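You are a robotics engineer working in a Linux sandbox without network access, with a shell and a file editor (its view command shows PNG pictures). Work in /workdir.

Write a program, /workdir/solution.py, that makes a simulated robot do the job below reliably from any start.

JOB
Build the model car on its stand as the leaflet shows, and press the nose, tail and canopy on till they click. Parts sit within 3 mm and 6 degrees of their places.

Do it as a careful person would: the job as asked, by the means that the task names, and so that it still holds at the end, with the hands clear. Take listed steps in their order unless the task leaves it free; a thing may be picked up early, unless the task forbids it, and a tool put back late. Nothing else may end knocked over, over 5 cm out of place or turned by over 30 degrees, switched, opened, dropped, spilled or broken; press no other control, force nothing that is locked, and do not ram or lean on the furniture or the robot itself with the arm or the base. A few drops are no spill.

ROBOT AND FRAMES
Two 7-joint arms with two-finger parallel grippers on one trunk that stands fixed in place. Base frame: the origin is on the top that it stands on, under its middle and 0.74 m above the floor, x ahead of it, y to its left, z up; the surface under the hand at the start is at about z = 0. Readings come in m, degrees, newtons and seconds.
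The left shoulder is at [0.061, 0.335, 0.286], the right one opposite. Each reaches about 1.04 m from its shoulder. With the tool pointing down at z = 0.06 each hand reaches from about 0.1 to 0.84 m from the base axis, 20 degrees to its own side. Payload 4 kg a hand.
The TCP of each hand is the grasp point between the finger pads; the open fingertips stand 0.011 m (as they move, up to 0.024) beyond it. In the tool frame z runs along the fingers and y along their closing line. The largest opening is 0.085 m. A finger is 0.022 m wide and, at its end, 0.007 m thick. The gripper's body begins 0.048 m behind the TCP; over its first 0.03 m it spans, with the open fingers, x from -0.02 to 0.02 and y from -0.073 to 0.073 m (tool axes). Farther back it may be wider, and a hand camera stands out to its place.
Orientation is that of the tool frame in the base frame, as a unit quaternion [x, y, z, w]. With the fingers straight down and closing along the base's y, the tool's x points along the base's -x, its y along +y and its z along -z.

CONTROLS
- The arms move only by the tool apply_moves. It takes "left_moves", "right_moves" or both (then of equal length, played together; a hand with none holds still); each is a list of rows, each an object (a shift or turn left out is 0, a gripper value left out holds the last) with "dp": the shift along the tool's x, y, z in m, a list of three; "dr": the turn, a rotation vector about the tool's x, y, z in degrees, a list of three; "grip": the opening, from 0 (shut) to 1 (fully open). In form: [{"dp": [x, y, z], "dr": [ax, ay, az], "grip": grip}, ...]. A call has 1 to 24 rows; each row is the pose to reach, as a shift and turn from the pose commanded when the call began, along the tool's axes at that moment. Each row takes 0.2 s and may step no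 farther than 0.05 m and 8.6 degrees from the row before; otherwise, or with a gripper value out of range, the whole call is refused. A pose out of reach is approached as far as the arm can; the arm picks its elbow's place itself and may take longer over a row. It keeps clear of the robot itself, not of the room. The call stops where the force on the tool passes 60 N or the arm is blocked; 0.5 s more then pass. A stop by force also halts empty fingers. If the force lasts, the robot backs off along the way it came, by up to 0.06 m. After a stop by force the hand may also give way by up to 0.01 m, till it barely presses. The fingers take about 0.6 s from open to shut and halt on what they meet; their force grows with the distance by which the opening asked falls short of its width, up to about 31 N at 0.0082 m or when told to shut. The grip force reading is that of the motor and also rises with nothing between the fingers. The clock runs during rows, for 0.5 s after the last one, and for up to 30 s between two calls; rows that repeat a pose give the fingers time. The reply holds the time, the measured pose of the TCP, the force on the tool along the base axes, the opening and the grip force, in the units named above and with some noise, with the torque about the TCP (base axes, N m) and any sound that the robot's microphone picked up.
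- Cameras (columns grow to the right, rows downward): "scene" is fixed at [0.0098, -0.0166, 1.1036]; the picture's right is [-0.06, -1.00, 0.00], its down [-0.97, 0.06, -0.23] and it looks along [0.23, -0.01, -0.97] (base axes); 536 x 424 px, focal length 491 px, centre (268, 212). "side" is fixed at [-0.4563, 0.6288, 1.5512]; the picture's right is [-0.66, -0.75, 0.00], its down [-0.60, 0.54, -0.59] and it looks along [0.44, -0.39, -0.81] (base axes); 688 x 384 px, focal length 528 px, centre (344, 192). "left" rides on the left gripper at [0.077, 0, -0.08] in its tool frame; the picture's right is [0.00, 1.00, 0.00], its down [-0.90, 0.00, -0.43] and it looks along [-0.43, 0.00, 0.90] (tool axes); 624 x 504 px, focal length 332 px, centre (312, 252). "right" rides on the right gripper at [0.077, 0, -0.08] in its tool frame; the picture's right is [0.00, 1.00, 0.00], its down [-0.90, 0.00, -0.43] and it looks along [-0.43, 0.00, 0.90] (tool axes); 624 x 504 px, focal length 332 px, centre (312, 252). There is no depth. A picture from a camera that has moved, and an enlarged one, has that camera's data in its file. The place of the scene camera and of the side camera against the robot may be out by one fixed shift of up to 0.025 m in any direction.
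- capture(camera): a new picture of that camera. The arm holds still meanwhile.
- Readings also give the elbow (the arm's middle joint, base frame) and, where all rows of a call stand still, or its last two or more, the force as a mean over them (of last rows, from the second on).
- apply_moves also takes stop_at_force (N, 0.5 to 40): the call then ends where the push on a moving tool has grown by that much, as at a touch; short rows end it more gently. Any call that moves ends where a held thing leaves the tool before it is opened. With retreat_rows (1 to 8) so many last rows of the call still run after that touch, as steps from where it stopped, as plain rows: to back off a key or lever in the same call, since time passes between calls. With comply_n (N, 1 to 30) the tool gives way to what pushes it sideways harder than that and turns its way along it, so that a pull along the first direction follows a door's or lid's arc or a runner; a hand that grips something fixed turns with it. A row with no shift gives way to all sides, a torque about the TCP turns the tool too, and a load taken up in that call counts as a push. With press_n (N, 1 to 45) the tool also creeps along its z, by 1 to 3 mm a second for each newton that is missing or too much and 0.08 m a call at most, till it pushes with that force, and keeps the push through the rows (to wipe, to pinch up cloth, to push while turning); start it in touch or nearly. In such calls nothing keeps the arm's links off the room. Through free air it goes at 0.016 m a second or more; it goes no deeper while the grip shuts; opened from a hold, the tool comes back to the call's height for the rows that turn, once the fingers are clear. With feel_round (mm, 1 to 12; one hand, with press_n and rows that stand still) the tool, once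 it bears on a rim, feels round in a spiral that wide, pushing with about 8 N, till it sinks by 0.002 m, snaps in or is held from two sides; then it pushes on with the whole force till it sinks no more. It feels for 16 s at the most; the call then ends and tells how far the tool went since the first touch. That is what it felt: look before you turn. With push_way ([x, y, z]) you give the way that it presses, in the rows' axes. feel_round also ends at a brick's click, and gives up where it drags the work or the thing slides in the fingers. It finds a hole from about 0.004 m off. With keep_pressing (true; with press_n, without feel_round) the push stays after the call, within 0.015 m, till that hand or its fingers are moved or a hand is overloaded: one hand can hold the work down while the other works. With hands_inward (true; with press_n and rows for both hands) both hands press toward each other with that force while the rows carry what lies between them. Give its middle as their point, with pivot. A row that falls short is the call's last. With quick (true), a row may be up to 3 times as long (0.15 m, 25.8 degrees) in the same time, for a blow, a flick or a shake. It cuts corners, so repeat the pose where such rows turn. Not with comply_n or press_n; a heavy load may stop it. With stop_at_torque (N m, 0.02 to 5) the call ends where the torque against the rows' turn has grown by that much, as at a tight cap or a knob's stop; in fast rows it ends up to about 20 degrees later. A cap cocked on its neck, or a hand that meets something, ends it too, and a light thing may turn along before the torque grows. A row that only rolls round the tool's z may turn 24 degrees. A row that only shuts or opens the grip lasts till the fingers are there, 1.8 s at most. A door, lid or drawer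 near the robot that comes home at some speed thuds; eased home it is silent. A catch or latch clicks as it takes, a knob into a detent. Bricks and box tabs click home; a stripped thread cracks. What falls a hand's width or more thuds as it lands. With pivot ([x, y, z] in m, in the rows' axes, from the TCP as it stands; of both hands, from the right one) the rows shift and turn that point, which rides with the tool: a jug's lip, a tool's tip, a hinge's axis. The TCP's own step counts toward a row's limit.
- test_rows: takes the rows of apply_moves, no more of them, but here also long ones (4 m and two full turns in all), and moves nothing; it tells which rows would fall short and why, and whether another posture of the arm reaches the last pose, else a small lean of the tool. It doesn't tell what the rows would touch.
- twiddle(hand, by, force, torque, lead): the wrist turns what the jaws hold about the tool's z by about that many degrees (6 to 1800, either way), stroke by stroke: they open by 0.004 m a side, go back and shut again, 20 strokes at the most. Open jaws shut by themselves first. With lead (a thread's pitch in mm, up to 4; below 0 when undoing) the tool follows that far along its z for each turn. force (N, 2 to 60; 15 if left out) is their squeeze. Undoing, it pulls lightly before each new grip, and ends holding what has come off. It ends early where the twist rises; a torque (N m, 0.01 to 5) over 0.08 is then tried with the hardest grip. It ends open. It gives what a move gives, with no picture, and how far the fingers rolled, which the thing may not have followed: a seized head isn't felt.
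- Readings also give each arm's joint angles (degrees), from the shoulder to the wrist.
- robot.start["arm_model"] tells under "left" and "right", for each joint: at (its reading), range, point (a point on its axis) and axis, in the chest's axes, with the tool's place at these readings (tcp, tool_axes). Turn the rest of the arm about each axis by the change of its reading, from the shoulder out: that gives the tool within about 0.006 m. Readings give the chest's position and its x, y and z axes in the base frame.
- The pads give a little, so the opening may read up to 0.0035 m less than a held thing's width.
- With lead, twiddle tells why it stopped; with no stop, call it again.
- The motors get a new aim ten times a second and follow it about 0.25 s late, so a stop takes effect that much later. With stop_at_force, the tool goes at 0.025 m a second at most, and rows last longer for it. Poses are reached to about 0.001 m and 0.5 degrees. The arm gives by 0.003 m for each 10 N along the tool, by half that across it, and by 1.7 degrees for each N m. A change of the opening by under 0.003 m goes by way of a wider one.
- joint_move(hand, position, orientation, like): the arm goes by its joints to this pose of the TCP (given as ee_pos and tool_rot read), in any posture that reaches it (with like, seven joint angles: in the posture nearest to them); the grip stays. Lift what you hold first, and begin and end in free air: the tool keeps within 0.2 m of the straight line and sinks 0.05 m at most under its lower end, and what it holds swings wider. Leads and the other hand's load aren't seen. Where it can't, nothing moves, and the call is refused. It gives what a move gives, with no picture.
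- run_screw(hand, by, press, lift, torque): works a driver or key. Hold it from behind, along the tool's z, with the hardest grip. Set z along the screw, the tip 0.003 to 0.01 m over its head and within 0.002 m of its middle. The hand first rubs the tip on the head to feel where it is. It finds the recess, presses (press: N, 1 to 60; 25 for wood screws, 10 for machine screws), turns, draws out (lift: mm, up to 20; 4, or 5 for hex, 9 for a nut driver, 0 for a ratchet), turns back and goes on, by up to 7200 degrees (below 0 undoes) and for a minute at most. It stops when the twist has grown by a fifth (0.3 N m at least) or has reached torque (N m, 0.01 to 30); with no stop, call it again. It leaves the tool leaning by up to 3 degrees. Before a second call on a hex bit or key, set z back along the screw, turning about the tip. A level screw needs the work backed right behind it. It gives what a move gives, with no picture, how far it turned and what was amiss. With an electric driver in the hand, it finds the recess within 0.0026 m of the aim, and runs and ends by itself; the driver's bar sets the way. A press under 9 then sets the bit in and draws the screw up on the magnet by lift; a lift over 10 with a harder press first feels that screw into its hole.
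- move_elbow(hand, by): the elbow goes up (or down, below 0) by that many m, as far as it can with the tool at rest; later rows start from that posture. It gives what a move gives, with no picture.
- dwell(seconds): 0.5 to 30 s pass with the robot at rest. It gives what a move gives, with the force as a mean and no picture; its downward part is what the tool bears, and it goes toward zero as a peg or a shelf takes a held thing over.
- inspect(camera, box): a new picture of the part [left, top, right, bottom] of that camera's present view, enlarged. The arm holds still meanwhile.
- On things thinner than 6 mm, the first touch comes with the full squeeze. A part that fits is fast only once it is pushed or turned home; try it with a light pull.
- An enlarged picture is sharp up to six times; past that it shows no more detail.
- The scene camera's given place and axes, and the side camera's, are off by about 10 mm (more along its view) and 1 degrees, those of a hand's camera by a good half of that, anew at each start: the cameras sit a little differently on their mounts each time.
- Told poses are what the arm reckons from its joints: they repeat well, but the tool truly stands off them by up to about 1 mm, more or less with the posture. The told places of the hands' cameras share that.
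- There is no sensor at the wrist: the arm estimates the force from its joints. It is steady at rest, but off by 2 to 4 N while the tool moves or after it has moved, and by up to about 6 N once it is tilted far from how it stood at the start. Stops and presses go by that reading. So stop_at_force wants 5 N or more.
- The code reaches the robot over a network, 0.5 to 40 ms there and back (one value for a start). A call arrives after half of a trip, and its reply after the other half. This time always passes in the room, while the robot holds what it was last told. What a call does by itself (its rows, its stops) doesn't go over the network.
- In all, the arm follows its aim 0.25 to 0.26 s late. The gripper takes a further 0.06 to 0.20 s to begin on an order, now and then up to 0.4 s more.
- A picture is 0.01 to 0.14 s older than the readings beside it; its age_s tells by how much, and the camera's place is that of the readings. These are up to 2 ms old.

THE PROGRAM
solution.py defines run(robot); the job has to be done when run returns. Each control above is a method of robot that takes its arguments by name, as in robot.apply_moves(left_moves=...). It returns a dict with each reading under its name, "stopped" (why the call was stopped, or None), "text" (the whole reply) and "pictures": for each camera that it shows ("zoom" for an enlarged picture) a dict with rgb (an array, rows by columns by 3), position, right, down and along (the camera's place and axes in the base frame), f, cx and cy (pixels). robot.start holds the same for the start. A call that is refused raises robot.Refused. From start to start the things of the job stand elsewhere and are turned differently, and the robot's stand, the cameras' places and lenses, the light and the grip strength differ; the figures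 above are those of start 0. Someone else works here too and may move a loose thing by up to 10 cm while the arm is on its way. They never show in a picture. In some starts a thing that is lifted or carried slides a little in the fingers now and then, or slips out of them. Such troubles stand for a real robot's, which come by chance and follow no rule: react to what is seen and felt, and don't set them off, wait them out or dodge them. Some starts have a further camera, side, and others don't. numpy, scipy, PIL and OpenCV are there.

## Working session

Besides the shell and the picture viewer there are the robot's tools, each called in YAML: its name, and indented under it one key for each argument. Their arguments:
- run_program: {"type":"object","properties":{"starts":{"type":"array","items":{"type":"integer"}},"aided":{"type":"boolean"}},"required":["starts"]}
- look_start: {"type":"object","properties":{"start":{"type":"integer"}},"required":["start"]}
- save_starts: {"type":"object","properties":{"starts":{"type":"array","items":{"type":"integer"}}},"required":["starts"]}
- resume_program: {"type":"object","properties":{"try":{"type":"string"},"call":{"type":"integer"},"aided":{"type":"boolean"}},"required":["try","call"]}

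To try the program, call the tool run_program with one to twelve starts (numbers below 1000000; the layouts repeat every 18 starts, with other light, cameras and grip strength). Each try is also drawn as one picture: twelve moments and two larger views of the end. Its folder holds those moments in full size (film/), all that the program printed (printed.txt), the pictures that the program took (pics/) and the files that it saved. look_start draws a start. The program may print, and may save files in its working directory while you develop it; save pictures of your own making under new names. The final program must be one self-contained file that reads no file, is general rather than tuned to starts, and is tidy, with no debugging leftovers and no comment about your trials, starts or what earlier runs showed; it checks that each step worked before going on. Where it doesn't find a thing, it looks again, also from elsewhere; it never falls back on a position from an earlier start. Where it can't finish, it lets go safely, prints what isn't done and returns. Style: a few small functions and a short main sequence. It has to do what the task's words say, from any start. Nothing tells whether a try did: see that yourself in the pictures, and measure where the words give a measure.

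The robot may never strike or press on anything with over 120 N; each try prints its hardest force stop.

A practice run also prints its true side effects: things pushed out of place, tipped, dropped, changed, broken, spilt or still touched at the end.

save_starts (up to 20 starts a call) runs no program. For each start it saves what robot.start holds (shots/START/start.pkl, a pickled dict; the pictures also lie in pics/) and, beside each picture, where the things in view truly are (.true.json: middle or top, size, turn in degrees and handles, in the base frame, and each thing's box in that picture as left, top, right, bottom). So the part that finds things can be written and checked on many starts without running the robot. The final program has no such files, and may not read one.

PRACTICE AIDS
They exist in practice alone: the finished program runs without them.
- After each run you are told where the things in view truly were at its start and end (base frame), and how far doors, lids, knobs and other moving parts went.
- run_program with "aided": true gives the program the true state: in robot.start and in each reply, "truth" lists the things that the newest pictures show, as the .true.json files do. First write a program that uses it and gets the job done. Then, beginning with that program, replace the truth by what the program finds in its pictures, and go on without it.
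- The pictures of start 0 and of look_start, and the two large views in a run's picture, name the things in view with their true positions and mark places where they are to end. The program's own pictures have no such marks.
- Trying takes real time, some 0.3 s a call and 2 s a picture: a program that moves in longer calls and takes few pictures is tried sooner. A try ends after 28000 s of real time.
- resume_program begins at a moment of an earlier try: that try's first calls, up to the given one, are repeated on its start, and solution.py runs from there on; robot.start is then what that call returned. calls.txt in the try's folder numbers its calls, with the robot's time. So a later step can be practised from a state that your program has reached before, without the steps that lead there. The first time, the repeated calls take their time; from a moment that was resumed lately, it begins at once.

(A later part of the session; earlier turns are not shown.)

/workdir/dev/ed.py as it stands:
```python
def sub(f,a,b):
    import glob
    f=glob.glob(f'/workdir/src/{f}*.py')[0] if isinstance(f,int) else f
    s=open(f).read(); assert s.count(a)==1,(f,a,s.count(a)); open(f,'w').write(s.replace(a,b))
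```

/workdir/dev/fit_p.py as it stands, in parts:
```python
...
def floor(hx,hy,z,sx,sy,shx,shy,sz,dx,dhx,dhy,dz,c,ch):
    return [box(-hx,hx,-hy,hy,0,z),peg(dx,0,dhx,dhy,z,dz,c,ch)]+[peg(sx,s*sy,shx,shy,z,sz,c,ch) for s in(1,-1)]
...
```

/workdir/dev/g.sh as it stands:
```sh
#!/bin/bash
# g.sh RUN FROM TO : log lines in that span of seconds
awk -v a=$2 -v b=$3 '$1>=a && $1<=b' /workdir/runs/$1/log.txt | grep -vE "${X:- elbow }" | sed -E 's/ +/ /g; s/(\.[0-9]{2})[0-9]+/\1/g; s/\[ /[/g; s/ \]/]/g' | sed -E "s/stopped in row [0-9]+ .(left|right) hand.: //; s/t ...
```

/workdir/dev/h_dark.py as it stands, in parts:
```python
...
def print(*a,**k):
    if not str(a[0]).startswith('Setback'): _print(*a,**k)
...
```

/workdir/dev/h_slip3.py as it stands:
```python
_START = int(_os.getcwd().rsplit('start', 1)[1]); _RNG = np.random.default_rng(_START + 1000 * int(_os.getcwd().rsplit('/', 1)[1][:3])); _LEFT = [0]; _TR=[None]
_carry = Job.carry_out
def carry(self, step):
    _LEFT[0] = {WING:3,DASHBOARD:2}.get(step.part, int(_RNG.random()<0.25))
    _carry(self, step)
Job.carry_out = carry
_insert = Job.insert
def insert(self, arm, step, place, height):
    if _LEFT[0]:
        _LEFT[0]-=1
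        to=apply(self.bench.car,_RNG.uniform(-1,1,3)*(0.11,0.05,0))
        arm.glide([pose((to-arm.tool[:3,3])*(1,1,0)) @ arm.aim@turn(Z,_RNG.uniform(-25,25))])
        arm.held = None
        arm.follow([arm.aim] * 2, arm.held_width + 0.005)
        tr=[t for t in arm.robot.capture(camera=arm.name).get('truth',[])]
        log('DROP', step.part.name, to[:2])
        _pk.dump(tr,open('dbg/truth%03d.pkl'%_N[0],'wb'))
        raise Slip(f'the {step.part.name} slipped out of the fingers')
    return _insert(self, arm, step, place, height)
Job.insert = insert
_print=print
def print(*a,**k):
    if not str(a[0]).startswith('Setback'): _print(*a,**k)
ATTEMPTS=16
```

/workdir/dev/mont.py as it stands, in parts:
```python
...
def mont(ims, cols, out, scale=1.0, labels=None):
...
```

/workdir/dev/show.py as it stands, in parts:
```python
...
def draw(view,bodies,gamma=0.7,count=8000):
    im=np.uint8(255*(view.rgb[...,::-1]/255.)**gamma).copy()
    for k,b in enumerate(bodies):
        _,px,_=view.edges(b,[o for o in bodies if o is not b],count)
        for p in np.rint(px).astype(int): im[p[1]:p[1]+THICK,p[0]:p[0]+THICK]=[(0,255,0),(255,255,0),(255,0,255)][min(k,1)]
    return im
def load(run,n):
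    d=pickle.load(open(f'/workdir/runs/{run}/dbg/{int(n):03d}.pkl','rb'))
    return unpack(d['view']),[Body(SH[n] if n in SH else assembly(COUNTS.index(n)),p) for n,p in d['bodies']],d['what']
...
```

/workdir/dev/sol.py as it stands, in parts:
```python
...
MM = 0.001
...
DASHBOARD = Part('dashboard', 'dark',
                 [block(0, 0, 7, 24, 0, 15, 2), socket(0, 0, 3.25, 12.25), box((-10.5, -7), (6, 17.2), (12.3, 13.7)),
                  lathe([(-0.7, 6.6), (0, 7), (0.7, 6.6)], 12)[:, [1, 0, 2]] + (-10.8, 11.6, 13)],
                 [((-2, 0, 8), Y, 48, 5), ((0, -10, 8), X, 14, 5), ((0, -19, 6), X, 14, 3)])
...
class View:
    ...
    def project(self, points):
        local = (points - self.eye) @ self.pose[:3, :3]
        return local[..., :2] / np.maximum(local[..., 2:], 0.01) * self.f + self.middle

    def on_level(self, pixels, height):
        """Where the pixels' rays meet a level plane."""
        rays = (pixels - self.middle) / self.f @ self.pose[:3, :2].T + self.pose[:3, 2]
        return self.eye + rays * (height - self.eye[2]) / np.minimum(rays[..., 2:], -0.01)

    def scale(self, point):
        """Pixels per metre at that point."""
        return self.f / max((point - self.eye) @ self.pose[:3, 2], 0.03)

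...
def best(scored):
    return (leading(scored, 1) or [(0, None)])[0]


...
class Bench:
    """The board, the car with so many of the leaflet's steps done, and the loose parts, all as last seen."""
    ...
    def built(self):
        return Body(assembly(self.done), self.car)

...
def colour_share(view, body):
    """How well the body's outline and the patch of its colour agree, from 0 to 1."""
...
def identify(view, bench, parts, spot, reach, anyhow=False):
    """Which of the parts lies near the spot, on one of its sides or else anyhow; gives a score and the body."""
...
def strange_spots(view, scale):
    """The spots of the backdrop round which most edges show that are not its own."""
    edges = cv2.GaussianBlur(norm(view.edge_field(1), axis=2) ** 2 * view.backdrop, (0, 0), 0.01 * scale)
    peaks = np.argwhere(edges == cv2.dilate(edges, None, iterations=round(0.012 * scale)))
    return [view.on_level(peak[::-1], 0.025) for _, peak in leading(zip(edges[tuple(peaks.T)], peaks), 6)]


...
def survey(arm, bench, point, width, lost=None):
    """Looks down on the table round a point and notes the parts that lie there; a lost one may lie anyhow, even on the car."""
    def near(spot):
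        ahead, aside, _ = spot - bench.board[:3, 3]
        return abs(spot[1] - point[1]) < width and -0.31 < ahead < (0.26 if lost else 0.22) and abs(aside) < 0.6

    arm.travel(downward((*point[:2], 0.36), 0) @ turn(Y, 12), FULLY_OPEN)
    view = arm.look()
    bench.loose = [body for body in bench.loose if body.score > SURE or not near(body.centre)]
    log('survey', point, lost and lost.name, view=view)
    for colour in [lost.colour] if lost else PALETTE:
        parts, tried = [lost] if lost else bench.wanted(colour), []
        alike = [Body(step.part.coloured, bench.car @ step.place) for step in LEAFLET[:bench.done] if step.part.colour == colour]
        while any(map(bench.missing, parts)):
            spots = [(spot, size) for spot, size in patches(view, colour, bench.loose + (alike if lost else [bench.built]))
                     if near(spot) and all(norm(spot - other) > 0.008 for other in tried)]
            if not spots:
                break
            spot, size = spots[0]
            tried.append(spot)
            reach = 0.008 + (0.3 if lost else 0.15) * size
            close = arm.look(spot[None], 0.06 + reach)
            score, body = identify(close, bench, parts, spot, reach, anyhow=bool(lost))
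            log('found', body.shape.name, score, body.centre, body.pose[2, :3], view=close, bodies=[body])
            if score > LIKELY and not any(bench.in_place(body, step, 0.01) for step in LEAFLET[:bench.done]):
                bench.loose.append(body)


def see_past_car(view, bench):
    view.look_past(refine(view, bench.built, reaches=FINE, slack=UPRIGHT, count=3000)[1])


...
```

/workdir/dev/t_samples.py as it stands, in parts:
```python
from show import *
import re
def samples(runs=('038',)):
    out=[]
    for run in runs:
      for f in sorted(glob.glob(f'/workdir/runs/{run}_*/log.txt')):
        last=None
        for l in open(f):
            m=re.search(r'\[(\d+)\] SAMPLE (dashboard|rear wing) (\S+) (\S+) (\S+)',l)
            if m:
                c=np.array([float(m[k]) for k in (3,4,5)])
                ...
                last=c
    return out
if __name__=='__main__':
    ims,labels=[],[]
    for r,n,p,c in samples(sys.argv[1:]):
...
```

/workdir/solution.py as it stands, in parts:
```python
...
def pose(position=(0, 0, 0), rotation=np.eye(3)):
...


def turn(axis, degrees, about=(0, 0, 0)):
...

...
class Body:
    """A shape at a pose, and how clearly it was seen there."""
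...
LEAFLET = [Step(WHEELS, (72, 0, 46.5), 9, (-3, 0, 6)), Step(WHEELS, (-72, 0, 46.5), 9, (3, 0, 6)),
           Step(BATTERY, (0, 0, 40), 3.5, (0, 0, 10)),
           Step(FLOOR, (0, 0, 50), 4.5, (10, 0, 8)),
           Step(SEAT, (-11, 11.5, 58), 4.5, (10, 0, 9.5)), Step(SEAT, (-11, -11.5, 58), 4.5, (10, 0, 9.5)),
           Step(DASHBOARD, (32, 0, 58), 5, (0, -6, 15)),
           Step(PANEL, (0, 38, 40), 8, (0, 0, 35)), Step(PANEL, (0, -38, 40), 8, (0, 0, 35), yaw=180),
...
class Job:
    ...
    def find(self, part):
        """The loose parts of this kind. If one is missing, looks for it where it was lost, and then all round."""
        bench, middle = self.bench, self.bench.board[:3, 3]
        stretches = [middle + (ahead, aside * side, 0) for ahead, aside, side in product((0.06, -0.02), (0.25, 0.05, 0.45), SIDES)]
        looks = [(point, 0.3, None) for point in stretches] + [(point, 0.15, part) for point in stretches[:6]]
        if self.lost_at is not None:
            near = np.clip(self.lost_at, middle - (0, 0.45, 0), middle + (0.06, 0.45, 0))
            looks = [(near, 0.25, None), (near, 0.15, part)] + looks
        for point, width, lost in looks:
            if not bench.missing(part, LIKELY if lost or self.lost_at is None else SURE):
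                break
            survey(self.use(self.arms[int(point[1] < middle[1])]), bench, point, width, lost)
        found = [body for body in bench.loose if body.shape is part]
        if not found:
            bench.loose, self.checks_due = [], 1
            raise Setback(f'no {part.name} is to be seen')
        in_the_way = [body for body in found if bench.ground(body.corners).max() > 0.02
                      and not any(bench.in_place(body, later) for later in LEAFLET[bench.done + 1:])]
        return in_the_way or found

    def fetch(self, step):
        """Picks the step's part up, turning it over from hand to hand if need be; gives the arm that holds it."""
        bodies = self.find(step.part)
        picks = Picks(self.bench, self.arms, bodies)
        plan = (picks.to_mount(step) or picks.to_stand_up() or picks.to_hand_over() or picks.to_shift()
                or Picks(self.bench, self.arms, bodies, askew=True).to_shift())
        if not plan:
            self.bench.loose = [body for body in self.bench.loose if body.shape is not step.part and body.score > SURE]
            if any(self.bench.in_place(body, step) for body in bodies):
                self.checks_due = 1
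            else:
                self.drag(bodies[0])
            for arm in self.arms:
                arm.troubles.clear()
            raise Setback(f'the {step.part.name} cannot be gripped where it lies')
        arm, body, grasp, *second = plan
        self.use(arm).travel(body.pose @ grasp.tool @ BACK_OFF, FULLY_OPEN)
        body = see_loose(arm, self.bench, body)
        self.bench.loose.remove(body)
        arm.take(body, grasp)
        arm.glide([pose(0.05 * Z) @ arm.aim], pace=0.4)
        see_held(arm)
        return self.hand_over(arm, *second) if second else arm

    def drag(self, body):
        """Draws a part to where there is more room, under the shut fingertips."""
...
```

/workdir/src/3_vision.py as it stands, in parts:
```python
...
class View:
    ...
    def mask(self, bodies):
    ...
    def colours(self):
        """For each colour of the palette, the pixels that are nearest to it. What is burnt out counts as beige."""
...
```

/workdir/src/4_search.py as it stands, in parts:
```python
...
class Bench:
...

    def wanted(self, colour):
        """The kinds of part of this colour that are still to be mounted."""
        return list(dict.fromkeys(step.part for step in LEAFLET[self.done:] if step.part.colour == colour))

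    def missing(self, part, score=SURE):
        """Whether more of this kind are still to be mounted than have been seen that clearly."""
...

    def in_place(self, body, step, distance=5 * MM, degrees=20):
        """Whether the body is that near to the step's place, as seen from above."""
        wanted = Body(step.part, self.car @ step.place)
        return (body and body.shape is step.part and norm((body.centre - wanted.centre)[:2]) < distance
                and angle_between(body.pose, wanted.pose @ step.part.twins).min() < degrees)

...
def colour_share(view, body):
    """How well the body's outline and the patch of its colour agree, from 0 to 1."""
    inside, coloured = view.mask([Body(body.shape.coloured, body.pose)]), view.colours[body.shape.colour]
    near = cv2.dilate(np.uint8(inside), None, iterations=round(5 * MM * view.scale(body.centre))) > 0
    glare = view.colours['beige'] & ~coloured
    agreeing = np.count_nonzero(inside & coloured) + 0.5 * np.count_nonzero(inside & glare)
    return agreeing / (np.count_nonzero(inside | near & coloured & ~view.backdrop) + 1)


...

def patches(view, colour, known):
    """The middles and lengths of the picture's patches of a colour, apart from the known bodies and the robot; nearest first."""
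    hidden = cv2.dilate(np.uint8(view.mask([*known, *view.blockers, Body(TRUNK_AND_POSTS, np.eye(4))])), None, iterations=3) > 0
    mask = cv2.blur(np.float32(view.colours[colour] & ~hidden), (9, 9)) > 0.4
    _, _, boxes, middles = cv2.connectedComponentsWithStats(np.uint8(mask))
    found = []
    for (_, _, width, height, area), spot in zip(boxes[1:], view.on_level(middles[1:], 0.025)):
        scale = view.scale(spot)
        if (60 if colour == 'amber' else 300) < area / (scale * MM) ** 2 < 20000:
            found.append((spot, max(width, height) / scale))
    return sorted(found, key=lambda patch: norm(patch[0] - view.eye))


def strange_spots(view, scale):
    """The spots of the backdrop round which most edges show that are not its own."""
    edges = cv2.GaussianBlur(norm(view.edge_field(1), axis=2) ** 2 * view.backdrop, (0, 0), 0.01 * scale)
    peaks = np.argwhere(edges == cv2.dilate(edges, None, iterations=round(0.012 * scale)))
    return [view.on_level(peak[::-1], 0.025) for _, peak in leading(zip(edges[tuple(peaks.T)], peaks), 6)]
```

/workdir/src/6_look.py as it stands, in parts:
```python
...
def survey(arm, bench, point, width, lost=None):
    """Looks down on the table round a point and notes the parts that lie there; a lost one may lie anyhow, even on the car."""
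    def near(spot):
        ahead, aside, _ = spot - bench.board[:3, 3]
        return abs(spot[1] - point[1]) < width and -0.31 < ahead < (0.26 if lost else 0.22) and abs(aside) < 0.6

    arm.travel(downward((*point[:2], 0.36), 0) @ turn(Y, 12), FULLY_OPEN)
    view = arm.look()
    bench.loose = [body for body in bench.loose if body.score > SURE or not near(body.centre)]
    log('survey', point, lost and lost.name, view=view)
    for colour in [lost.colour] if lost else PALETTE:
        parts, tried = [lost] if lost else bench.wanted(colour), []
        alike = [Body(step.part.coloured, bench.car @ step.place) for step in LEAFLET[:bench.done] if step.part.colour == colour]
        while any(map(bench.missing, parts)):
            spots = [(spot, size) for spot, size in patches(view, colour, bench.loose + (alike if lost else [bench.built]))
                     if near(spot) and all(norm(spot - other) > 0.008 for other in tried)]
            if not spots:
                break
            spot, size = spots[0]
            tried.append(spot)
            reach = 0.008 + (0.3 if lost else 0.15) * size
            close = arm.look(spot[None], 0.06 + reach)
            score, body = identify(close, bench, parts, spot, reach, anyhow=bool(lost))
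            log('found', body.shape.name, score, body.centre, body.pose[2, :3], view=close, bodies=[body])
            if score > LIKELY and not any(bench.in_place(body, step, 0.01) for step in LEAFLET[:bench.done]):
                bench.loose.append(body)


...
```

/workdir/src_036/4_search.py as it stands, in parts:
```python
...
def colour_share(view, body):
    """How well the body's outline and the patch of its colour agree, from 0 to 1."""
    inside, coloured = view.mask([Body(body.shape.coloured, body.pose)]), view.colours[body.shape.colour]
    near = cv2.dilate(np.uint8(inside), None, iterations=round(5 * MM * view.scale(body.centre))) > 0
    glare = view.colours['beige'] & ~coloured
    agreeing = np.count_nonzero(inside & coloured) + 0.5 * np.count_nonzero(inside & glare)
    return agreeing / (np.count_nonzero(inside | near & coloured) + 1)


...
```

View /workdir/v/a.png

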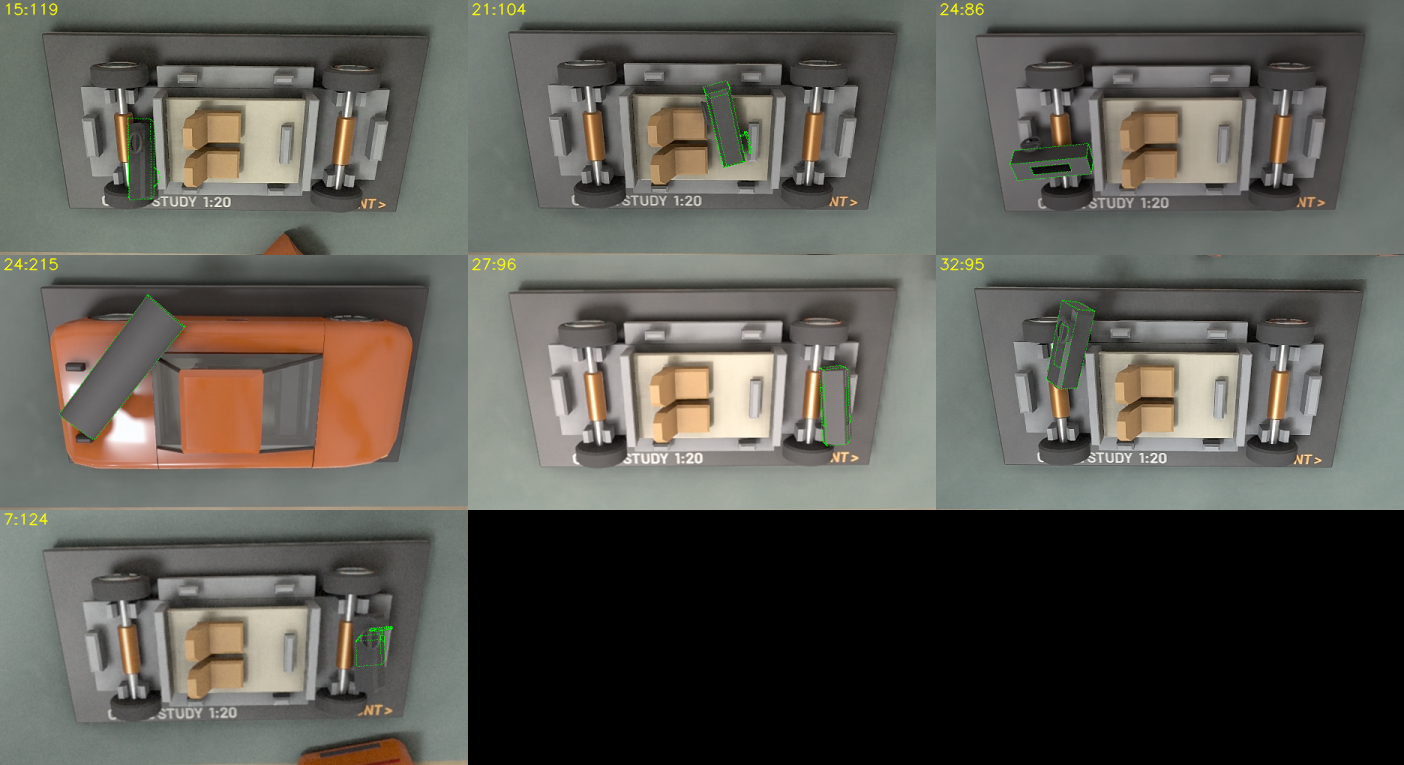

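```bash
cd /workdir && for r in 018 019 021 027 028; do for d in runs/${r}_*; do grep -B1 "SETBACK.*slipped" $d/log.txt | grep -v "^--" | paste - - | sed -E 's/stopped (left|right) .*\] \[/\1 [/; s/ +/ /g; s/SETBACK the//; s/slipped.*//' | sed "s|^|${d#runs/} |"; done; done; grep -h slipped runs/030_*/printed.txt runs/036_*/printed.txt | sort | uniq -c; grep -l slipped runs/030_*/printed.txt runs/036_*/printed.txt; W=130 dev/g.sh 038_start24 509 680 | grep -E "before|PLAN|gripped"|head -30
```

```text
018_start18  717 left [ 0.212 -0.309 0.147]	 717  nose 
018_start23  630 right [ 0.387 -0.4 0.103]	 630  nose 
018_start34  431 right [0.239 0.068 0.148]	 431  seat 
018_start34  638 right [0.275 0.001 0.151]	 638  side panel 
019_start21  680 right [ 0.425 -0.013 0.099]	 680  seat 
019_start38  635 left [0.328 0.122 0.112]	 635  cabin floor 
019_start40  640 right [ 0.293 -0.166 0.138]	 640  seat 
021_start61  601 right [0.175 0.057 0.088]	 601  battery block 
021_start61  867 left [0.405 0.03 0.149]	 867  side panel 
021_start61  971 left [0.278 0.013 0.15 ]	 971  side panel 
021_start62  676 elbow left [0.053 0.027 0.577] [0.107 0.064 0.608]	 682  side panel 
021_start64  471 elbow left [0.233 0.398 0.664] [0.205 0.392 0.676]	 475  wheel set 
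021_start70  1089 gripped 0.024 0.024 29.7 [ 0.1 -0.7 2.4] [ 0.104 -0.191 0.356]	 1093  rear wing 
021_start71  509 left [ 0.336 -0.028 0.112]	 509  cabin floor 
021_start71  643 right [ 0.426 -0.043 0.086]	 643  seat 
021_start71  998 left [ 0.181 -0.349 0.16 ]	 998  nose 
027_start74  610 left [0.35 0.294 0.112]	 610  battery block 
027_start74  1215 left [ 0.223 -0.124 0.103]	 1215  nose 
027_start74  1327 right [ 0.431 -0.002 0.146]	 1327  tail 
027_start80  418 gripped 0.012 0.012 44.2 [ 1.9 -0.7 1.4] [-0.171 -0.095 0.582]	 419  wheel set 
027_start80  449 right [0.048 0.245 0.086]	 449  wheel set 
027_start82  596 right [0.297 0.177 0.112]	 596  cabin floor 
027_start82  621 left [0.292 0.19 0.086]	 621  cabin floor 
027_start82  1192 right [ 0.422 -0.147 0.104]	 1192  tail 
028_start101  659 left [0.379 0.457 0.074]	 659  cabin floor 
028_start101  896 right [ 0.41 -0.069 0.15 ]	 896  side panel 
028_start75  933 left [ 0.232 -0.018 0.15 ]	 933  side panel 
028_start75  1212 right [ 0.347 -0.212 0.104]	 1212  tail 
028_start78  547 right [0.18 0.215 0.094]	 547  wheel set 
028_start78  584 right [0.312 0.078 0.077]	 584  wheel set 
028_start78  800 left [ 0.21 -0.096 0.144]	 800  seat 
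028_start78  1165 right [ 0.319 -0.212 0.104]	 1165  tail 
028_start92  826 left [0.286 0.264 0.149]	 826  seat 
028_start92  1134 left [0.302 0.009 0.144]	 1134  nose 
028_start92  1355 left [ 0.279 -0.145 0.133]	 1355  canopy 
028_start98  605 right [0.253 0.052 0.121]	 605  wheel set 
      2 Setback: the battery block slipped out of the fingers.
      2 Setback: the cabin floor slipped out of the fingers.
      1 Setback: the rear wing slipped out of the fingers.
      1 Setback: the seat slipped out of the fingers.
      5 Setback: the side panel slipped out of the fingers.
      2 Setback: the tail slipped out of the fingers.
runs/030_start102/printed.txt
runs/030_start104/printed.txt
runs/030_start110/printed.txt
runs/030_start111/printed.txt
runs/030_start113/printed.txt
runs/036_start124/printed.txt
 509 PLAN dashboard right 7.78 0.01 [0. -0. 1.] 0 375.1
 518 [087] before pick 0.57 [4.00 0.79 0.54] [8.47 2.49 -179.28]
 525 PLAN dashboard left 6.30 0.01 [0.40 -0. 0.91] 0 452.4
 531 [088] before pick 0.76 [-4.24 -0.49 -0.38] [-8.72 -2.74 179.14]
 533 PLAN dashboard left 7.78 0.01 [0. -0. 1.] 0 477.2
 538 [089] before pick 0.78 [4.14 0.15 1.75] [0.47 0.36 -179.99]
 541 PLAN dashboard right 6.90 0.01 [0.40 -0. 0.91] 0 468.9
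 550 [090] before pick 0.72 [-3.81 -0.01 -1.95] [0.58 0.55 -179.79]
 552 PLAN dashboard right 7.78 0.01 [0. -0. 1.] 0 510.9
 556 [091] before pick 0.60 [3.67 0.62 2.36] [1.46 0.35 -179.81]
 560 PLAN dashboard left 6.90 0.01 [0.40 -0. 0.91] 0 502.2
 566 [092] before pick 0.76 [-3.42 -1.41 -1.78] [-1.45 -0.05 179.66]
 568 PLAN dashboard left 9.53 0.01 [0. -0.25 0.96] 0 532.1
 572 [093] before pick 0.70 [3.39 0.11 1.80] [-0.16 -0.21 -179.96]
 575 PLAN dashboard right 5.64 0.04 [0.48 -0.27 0.83] 0 524.3
 580 [094] before pick 0.69 [-3.38 0.64 -2.18] [0.15 -0.22 -179.83]
 582 PLAN dashboard right 7.78 0.01 [0. -0. 1.] 0 553.0
 587 [095] before pick 0.63 [3.73 0.69 2.04] [1.07 -0.22 -179.87]
 591 PLAN dashboard left 5.64 0.04 [0.48 -0.27 0.83] 0 544.3
 599 [096] before pick 0.72 [-3.95 -0.81 -2.12] [-0.74 0.35 179.79]
 601 PLAN dashboard left 7.78 0.01 [0. -0. 1.] 0 576.1
 606 [097] before pick 0.83 [3.85 0.25 1.95] [0.55 -0.30 179.97]
 609 PLAN dashboard right 5.64 0.04 [0.48 -0.27 0.83] 0 568.0
 614 [098] before pick 0.68 [-0.1 0.06 0.03] [0.45 0.33 0.08]
 617 gripped 0.05 0.04 27.4 [-0.2 1. -1.3] [0.43 -0.01 0.19]
 631 PLAN dashboard right 1.75 0.04 [0.70 0. 0.70] 1 618.4
 637 [102] before pick 0.70 [4.91 -0.27 -7.23] [14.80 12.77 -5.17]
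 639 PLAN dashboard right 2.42 0.04 [0.70 0. 0.70] 1 630.3
 644 [103] before pick 0.69 [-0.50 -0.07 -0.] [0.04 0. 0.14]
 647 gripped 0.04 0.04 27.9 [0.5 0.3 -1.2] [-0.57 -0.04 0.09]
```

```bash
cd /workdir && cat > dev/t_oncar.py <<'E'
from t_samples import *
import time
from multiprocessing import Pool
def one(a):
    r,n,p,c=a
    v,b,_=load(r,n); B=Bench(b[1].pose); B.done=6 if p is DASHBOARD else 12
    t=time.time(); see_past_car(v,B)
    spots=strange_spots(v,v.scale(B.built.centre)); true=v.on_level(v.project(c),0.025)
    res=[identify(v,B,[p],s,0.015,anyhow=True) for s in spots]
    s,body=best(res)
    im=draw(v,[body])
    for k,sp in enumerate(spots): cv2.putText(im,str(k),tuple(map(int,v.project(sp))),0,0.6,(0,0,255),2)
    return f"{r[9:]}:{n} z{c[2]} "+' '.join(f'{norm(sp-true)/MM:.0f}:{s:.2f}/{norm(x.centre-c)/MM:.0f}' for sp,(s,x) in zip(spots,res))+f' {time.time()-t:.0f}s',im[90:430]
if __name__=='__main__':
    S=samples(); S=[s for s in S if s[3][2]>0.03]+[s for s in S if s[3][2]<=0.03][::5]
    out=Pool(2).map(one,S,1)
    print('\n'.join(o[0] for o in out)); mont([o[1] for o in out],3,'/workdir/v/a.png',0.7,[o[0].split()[0] for o in out])
E
cd dev && OMP_NUM_THREADS=1 python3 t_oncar.py
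```

```text
15:119 z0.063 29:0.47/47 144:0.56/118 60:0.35/77 116:0.61/93 68:0.66/68 72:0.60/85 30s
21:104 z0.069 90:0.39/89 71:0.57/49 31:0.51/41 22:0.51/8 56:0.65/43 41:0.53/33 30s
24:86 z0.06 27:0.49/53 165:0.60/136 76:0.55/77 16:0.50/50 131:0.57/107 77:0.28/93 29s
24:215 z0.084 57:0.43/30 99:0.65/116 59:0.58/67 27:0.86/0 183:0.46/154 185:0.14/132 41s
27:96 z0.054 170:0.46/135 20:0.52/49 133:0.66/111 78:0.50/85 114:0.43/128 266:0.00/245 28s
32:95 z0.069 47:0.50/36 155:0.42/114 73:0.30/80 103:0.51/81 58:0.54/71 44:0.52/58 29s
7:124 z0.06 175:0.51/139 22:0.42/49 103:0.32/83 136:0.53/108 111:0.52/101 77:0.55/82 30s
15:88 z0.021 159:0.49/143 158:0.48/145 138:0.36/147 102:0.57/104 87:0.51/103 158:0.00/166 28s
21:92 z0.009 140:0.43/181 142:0.60/187 166:0.68/195 117:0.26/170 173:0.63/197 276:0.00/290 28s
24:125 z0.03 122:0.47/110 131:0.59/110 63:0.63/68 55:0.60/69 101:0.35/126 151:0.15/154 27s
27:82 z0.01 189:0.39/213 150:0.48/193 206:0.56/234 199:0.51/238 153:0.30/207 327:0.00/344 27s
32:155 z0.027 83:0.47/108 203:0.63/180 129:0.35/154 79:0.62/110 107:0.51/120 139:0.56/131 28s
7:114 z0.021 149:0.51/141 116:0.59/111 90:0.66/94 53:0.57/78 114:0.30/134 182:0.00/174 26s
```

View /workdir/v/a.png

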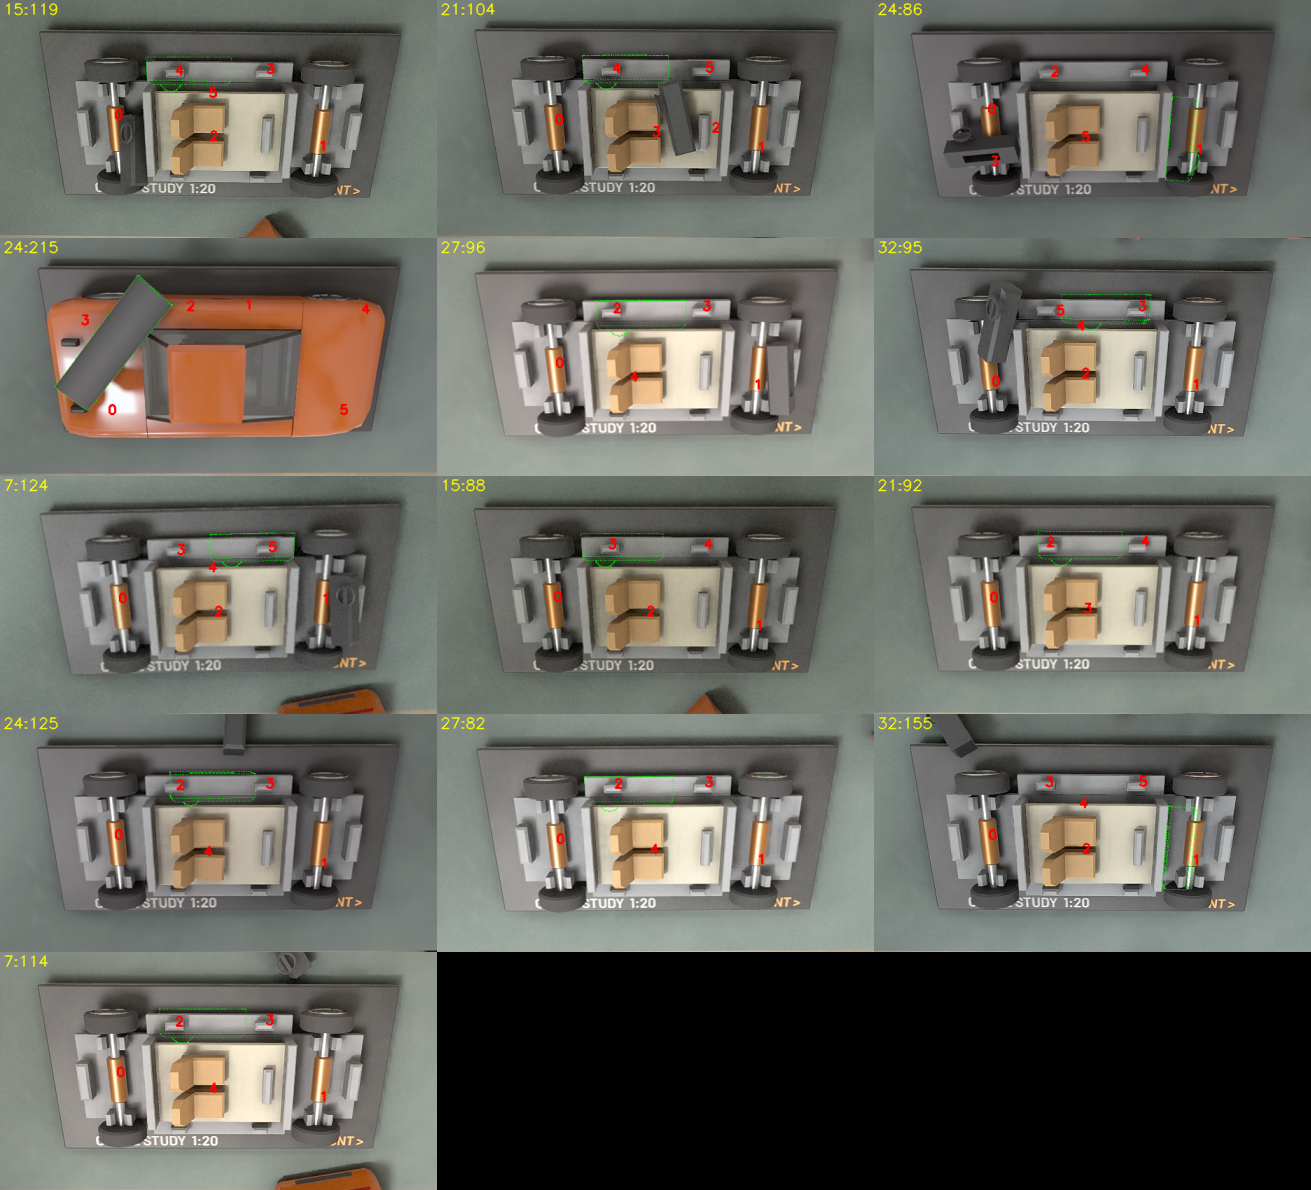

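```bash
cd /workdir && cp src_036/3_vision.py src_036/6_look.py src/ && PYTHONPATH=dev python3 - <<'E'
from ed import sub
s=open('src/4_search.py').read(); open('src/4_search.py','w').write(s[:s.index('\n\ndef strange_spots')].rstrip('\n')+'\n')
sub(4,'''(inside | near & coloured & ~view.backdrop) + 1)''','''(inside | near & coloured) + 1)''')
sub(4,'''def patches(view, colour, known):
    """The middles and lengths of the picture's patches of a colour, apart from the known bodies and the robot; nearest first."""
''','''def patches(view, colour, known, region=True):
    """The middles and lengths of a region's patches of a colour, apart from the known bodies and the robot; nearest first."""
''')
sub(4,'''view.colours[colour] & ~hidden)''','''view.colours[colour] & region & ~hidden)''')
sub(4,'''    def in_place(self''','''    def forget_near(self, point):
        """Forgets the loose parts round a point, where they may have been knocked."""
        self.loose = [body for body in self.loose if norm((body.centre - point)[:2]) > 0.12]

    def in_place(self''')
sub(4,'''    def wanted(self''','''    def mounted(self, colours):
        """The pieces of the mounted parts that have these colours."""
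        return [Body(step.part.coloured, self.car @ step.place) for step in LEAFLET[:self.done] if step.part.colour in colours]

    def wanted(self''')
sub(6,'''        alike = [Body(step.part.coloured, bench.car @ step.place) for step in LEAFLET[:bench.done] if step.part.colour == colour]
        while any(map(bench.missing, parts)):
            spots = [(spot, size) for spot, size in patches(view, colour, bench.loose + (alike if lost else [bench.built]))
''','''        fixed = bench.mounted([colour]) if lost else [bench.built]
        regions = [True] + [view.mask(bench.mounted(['beige']))] * (lost is DASHBOARD)
        while any(map(bench.missing, parts)):
            spots = [(spot, size) for region in regions for spot, size in patches(view, colour, bench.loose + fixed, region)
''')
sub(8,'''        if self.lost_at is not None:
            near =''','''        if self.lost_at is not None and bench.missing(part):
            bench.forget_near(self.lost_at)
            near =''')
sub(8,'''                self.drag(bodies[0])
''','''                self.drag(bodies[0])
            self.bench.forget_near(bodies[0].centre)
''')
E
./build.sh; cp dev/final_036.py solution.py; diff -r src src_036 | head -120
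cat > dev/t_cab.py <<'E'
from t_samples import *
import time
for r,n,p,c in [('037_start3',124,DASHBOARD,np.array([.316,.015,.078]))]+samples():
    if p is not DASHBOARD: continue
    v,b,_=load(r,n); B=Bench(b[1].pose if b else pose((.305,.005,0))@turn(Z,-90)); B.done=6
    P=patches(v,'dark',[],v.mask(B.mounted(['beige'])))
    for sp,L in P:
        s,x=identify(v,B,[p],sp,0.008+0.3*L,anyhow=True); print(r,n,c,L,s,(x.centre-c)/MM,x.pose[2,:3])
E
cd dev; OMP_NUM_THREADS=1 python3 t_cab.py
```

```text
diff -r src/4_search.py src_036/4_search.py
50,53d49
<     def mounted(self, colours):
<         """The pieces of the mounted parts that have these colours."""
<         return [Body(step.part.coloured, self.car @ step.place) for step in LEAFLET[:self.done] if step.part.colour in colours]
< 
63,66d58
<     def forget_near(self, point):
<         """Forgets the loose parts round a point, where they may have been knocked."""
<         self.loose = [body for body in self.loose if norm((body.centre - point)[:2]) > 0.12]
< 
82,84d73
<     def depth_in_car(self, body):
<         return -self.built.clearance(body.cloud[::3], most=0)
< 
117,129d105
< def laid_flat(view, bench, body):
<     """The body turned onto its nearest side, and moved along the line of sight till it lies on the ground or the car."""
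<     up = max(body.shape.rests, key=lambda rest: body.pose[2, :3] @ rest) @ body.pose[:3, :3].T
<     body = body.moved(turn(unit(np.cross(up, Z)), np.degrees(np.arccos(min(up[2], 1))), body.centre))
<     rising = (view.eye - body.centre) / (view.eye - body.centre)[2]
<     for _ in range(2):
<         body = body.moved(pose(-rising * bench.gap(body.cloud)))
<     if bench.depth_in_car(body) > 2.5 * MM:
<         while (depth := bench.depth_in_car(body)) > 0.5 * MM:
<             body = body.moved(pose(rising * depth))
<     return body
< 
< 
135c111,116
<     sunk = max(bench.ground(free.cloud).min() - free.cloud[:, 2].min(), bench.depth_in_car(free) - 5 * MM)
---
>     up = max(body.shape.rests, key=lambda rest: free.pose[2, :3] @ rest) @ free.pose[:3, :3].T
>     flat = free.moved(turn(unit(np.cross(up, Z)), np.degrees(np.arccos(min(up[2], 1))), free.centre))
>     for _ in range(2):
>         sight = flat.centre - view.eye
>         flat = flat.moved(pose(-sight / sight[2] * bench.gap(flat.cloud)))
>     sunk = bench.ground(free.cloud).min() - free.cloud[:, 2].min()
138c119
<     score, body = best([refine(view, laid_flat(view, bench, free), bench.loose, slack=ON_THE_FLAT), (free_support - doubt, free)])
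---
>     score, body = best([refine(view, flat, bench.loose, slack=ON_THE_FLAT), (free_support - doubt, free)])
168,169c149,150
< def patches(view, colour, known, region=True):
<     """The middles and lengths of a region's patches of a colour, apart from the known bodies and the robot; nearest first."""
---
> def patches(view, colour, known):
>     """The middles and lengths of the picture's patches of a colour, apart from the known bodies and the robot; nearest first."""
171c152
<     mask = cv2.blur(np.float32(view.colours[colour] & region & ~hidden), (9, 9)) > 0.4
---
>     mask = cv2.blur(np.float32(view.colours[colour] & ~hidden), (9, 9)) > 0.4
diff -r src/6_look.py src_036/6_look.py
89,90c89
<         fixed = bench.mounted([colour]) if lost else [bench.built]
<         regions = [True] + [view.mask(bench.mounted(['beige']))] * (lost is DASHBOARD)
---
>         alike = [Body(step.part.coloured, bench.car @ step.place) for step in LEAFLET[:bench.done] if step.part.colour == colour]
92c91
<             spots = [(spot, size) for region in regions for spot, size in patches(view, colour, bench.loose + fixed, region)
---
>             spots = [(spot, size) for spot, size in patches(view, colour, bench.loose + (alike if lost else [bench.built]))
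diff -r src/8_job.py src_036/8_job.py
68,69c68
<         if self.lost_at is not None and bench.missing(part):
<             bench.forget_near(self.lost_at)
---
>         if self.lost_at is not None:
96d94
<             self.bench.forget_near(bodies[0].centre)
037_start3 124 [0.316 0.015 0.078] 0.04986684698363098 0.5352582364136407 [ 28.892  13.746 -20.361] [0.99  0.137 0.037]
038_start21 104 [ 0.316 -0.008  0.069] 0.05132216728405071 0.5067600603917529 [-0.263 -0.225  2.521] [-0.079  0.166  0.983]
```

```bash
cd /workdir/dev && cat > t_cab.py <<'E'
from t_samples import *
ims=[]
for r,n,p,c in [('037_start3',124,DASHBOARD,np.array([.316,.015,.078])),('038_start21',104,DASHBOARD,np.array([.316,-.008,.069]))]:
    v,b,_=load(r,n); B=Bench(b[1].pose if b else pose((.305,.005,0))@turn(Z,-90)); B.done=6
    P=patches(v,'dark',[],v.mask(B.mounted(['beige'])))
    for sp,L in P:
      for k in (0,0.15,0.3):
        s,x=identify(v,B,[p],sp,0.008+k*L,anyhow=True); print(r,n,k,s,(x.centre-c)/MM,x.pose[2,:3],colour_share(v,x))
        u=v.project(c).astype(int); h=int(0.05*v.scale(c)); ims.append(cv2.resize(draw(v,[x])[u[1]-h:u[1]+h,u[0]-h:u[0]+h],(350,350)))
mont(ims,3,'/workdir/v/a.png',1,['']*6)
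E
OMP_NUM_THREADS=1 python3 t_cab.py; grep -c . ../runs/037_start3/log.txt; grep "mounted dash" ../runs/037_start3/log.txt | head -3 | cut -c1-150
```

```text
037_start3 124 0 0.5151165897741539 [-0.847  1.054 -3.164] [ 0.976 -0.217 -0.005] 0.6581632653061225
037_start3 124 0.15 0.5151165897741539 [-0.847  1.054 -3.164] [ 0.976 -0.217 -0.005] 0.6581632653061225
037_start3 124 0.3 0.5352582364136407 [ 28.892  13.746 -20.361] [0.99  0.137 0.037] 0.5511463844797179
038_start21 104 0 0.5067600603917529 [-0.263 -0.225  2.521] [-0.079  0.166  0.983] 0.6579212070410729
038_start21 104 0.15 0.5067600603917529 [-0.263 -0.225  2.521] [-0.079  0.166  0.983] 0.6579212070410729
038_start21 104 0.3 0.5067600603917529 [-0.263 -0.225  2.521] [-0.079  0.166  0.983] 0.6579212070410729
856
  617 [151] mounted dashboard 0.304 [ 2.863 -4.535 -0.003] [ 0.005 -0.004 -0.14 ] 0.327 [ 3.021 -4.58   1.37 ]
  893 [203] mounted dashboard 0.352 [ 2.925 -4.562 -0.001] [ 0.002 -0.004 -0.139] 0.363 [ 3.261 -4.577  2.098]
 1300 [259] mounted dashboard 0.311 [ 2.808 -4.545 -0.005] [ 0.005 -0.002 -0.109] 0.365 [ 4.714 -4.617  6.978]
```

View /workdir/v/a.png

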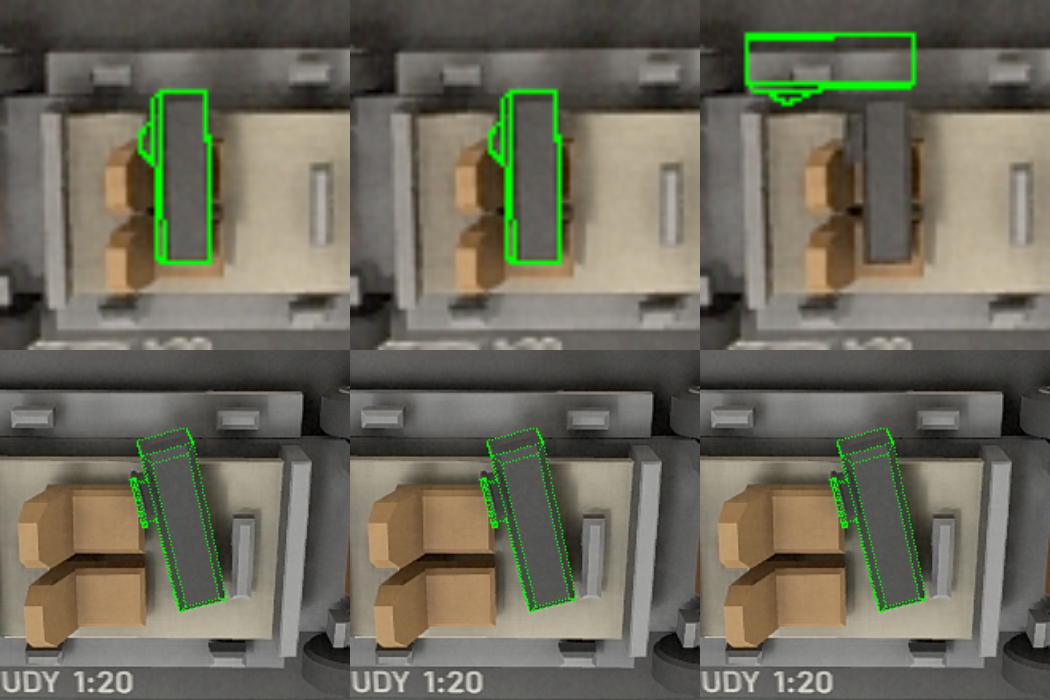

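```bash
cd /workdir && PYTHONPATH=dev python3 - <<'E'
from ed import sub
sub(6,'''        fixed = bench.mounted([colour]) if lost else [bench.built]
        regions = [True] + [view.mask(bench.mounted(['beige']))] * (lost is DASHBOARD)
        while any(map(bench.missing, parts)):
            spots = [(spot, size) for region in regions for spot, size in patches(view, colour, bench.loose + fixed, region)
''','''        while any(map(bench.missing, parts)):
            spots = [(spot, reach) for spot, reach in likely_spots(view, bench, colour, lost)
''')
sub(6,'''            spot, size = spots[0]
            tried.append(spot)
            reach = 0.008 + (0.3 if lost else 0.15) * size
''','''            spot, reach = spots[0]
            tried.append(spot)
''')
sub(4,'''    def mounted(self, colours):
        """The pieces of the mounted parts that have these colours."""
        return [Body(step.part.coloured, self.car @ step.place) for step in LEAFLET[:self.done] if step.part.colour in colours]''','''    def mounted(self, colour):
        """The pieces of the mounted parts that have this colour."""
        return [Body(step.part.coloured, self.car @ step.place) for step in LEAFLET[:self.done] if step.part.colour == colour]''')
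open('src/4_search.py','a').write('''

def likely_spots(view, bench, colour, lost):
    """Spots, each with a reach, at which to look for parts of a colour. On the car, a dashboard shows only against the floor."""
    if not lost:
        found = [(spot, 0.15 * size) for spot, size in patches(view, colour, [*bench.loose, bench.built])]
    else:
        found = [(spot, 0.3 * size) for spot, size in patches(view, colour, bench.loose + bench.mounted(colour))]
    if lost is DASHBOARD:
        found += [(spot, 0.1 * size) for spot, size in patches(view, colour, bench.loose, view.mask(bench.mounted('beige')))]
    return [(spot, 0.008 + reach) for spot, reach in found]
''')
E
sed -i 's/{WING:3,DASHBOARD:2}.get(step.part, int(_RNG.random()<0.25))/{WING:4,DASHBOARD:1}.get(step.part, int(_RNG.random()<0.3))/; s/_RNG.uniform(-1,1,3)\*(0.11,0.05,0))/_RNG.uniform(-1,1,3)*((0.03,0.01,0) if step.part is DASHBOARD else (0.12,0.06,0)))/' dev/h_slip3.py && ./build.sh dev/h_log.py dev/h_slip3.py
```

```text
(no output)
```

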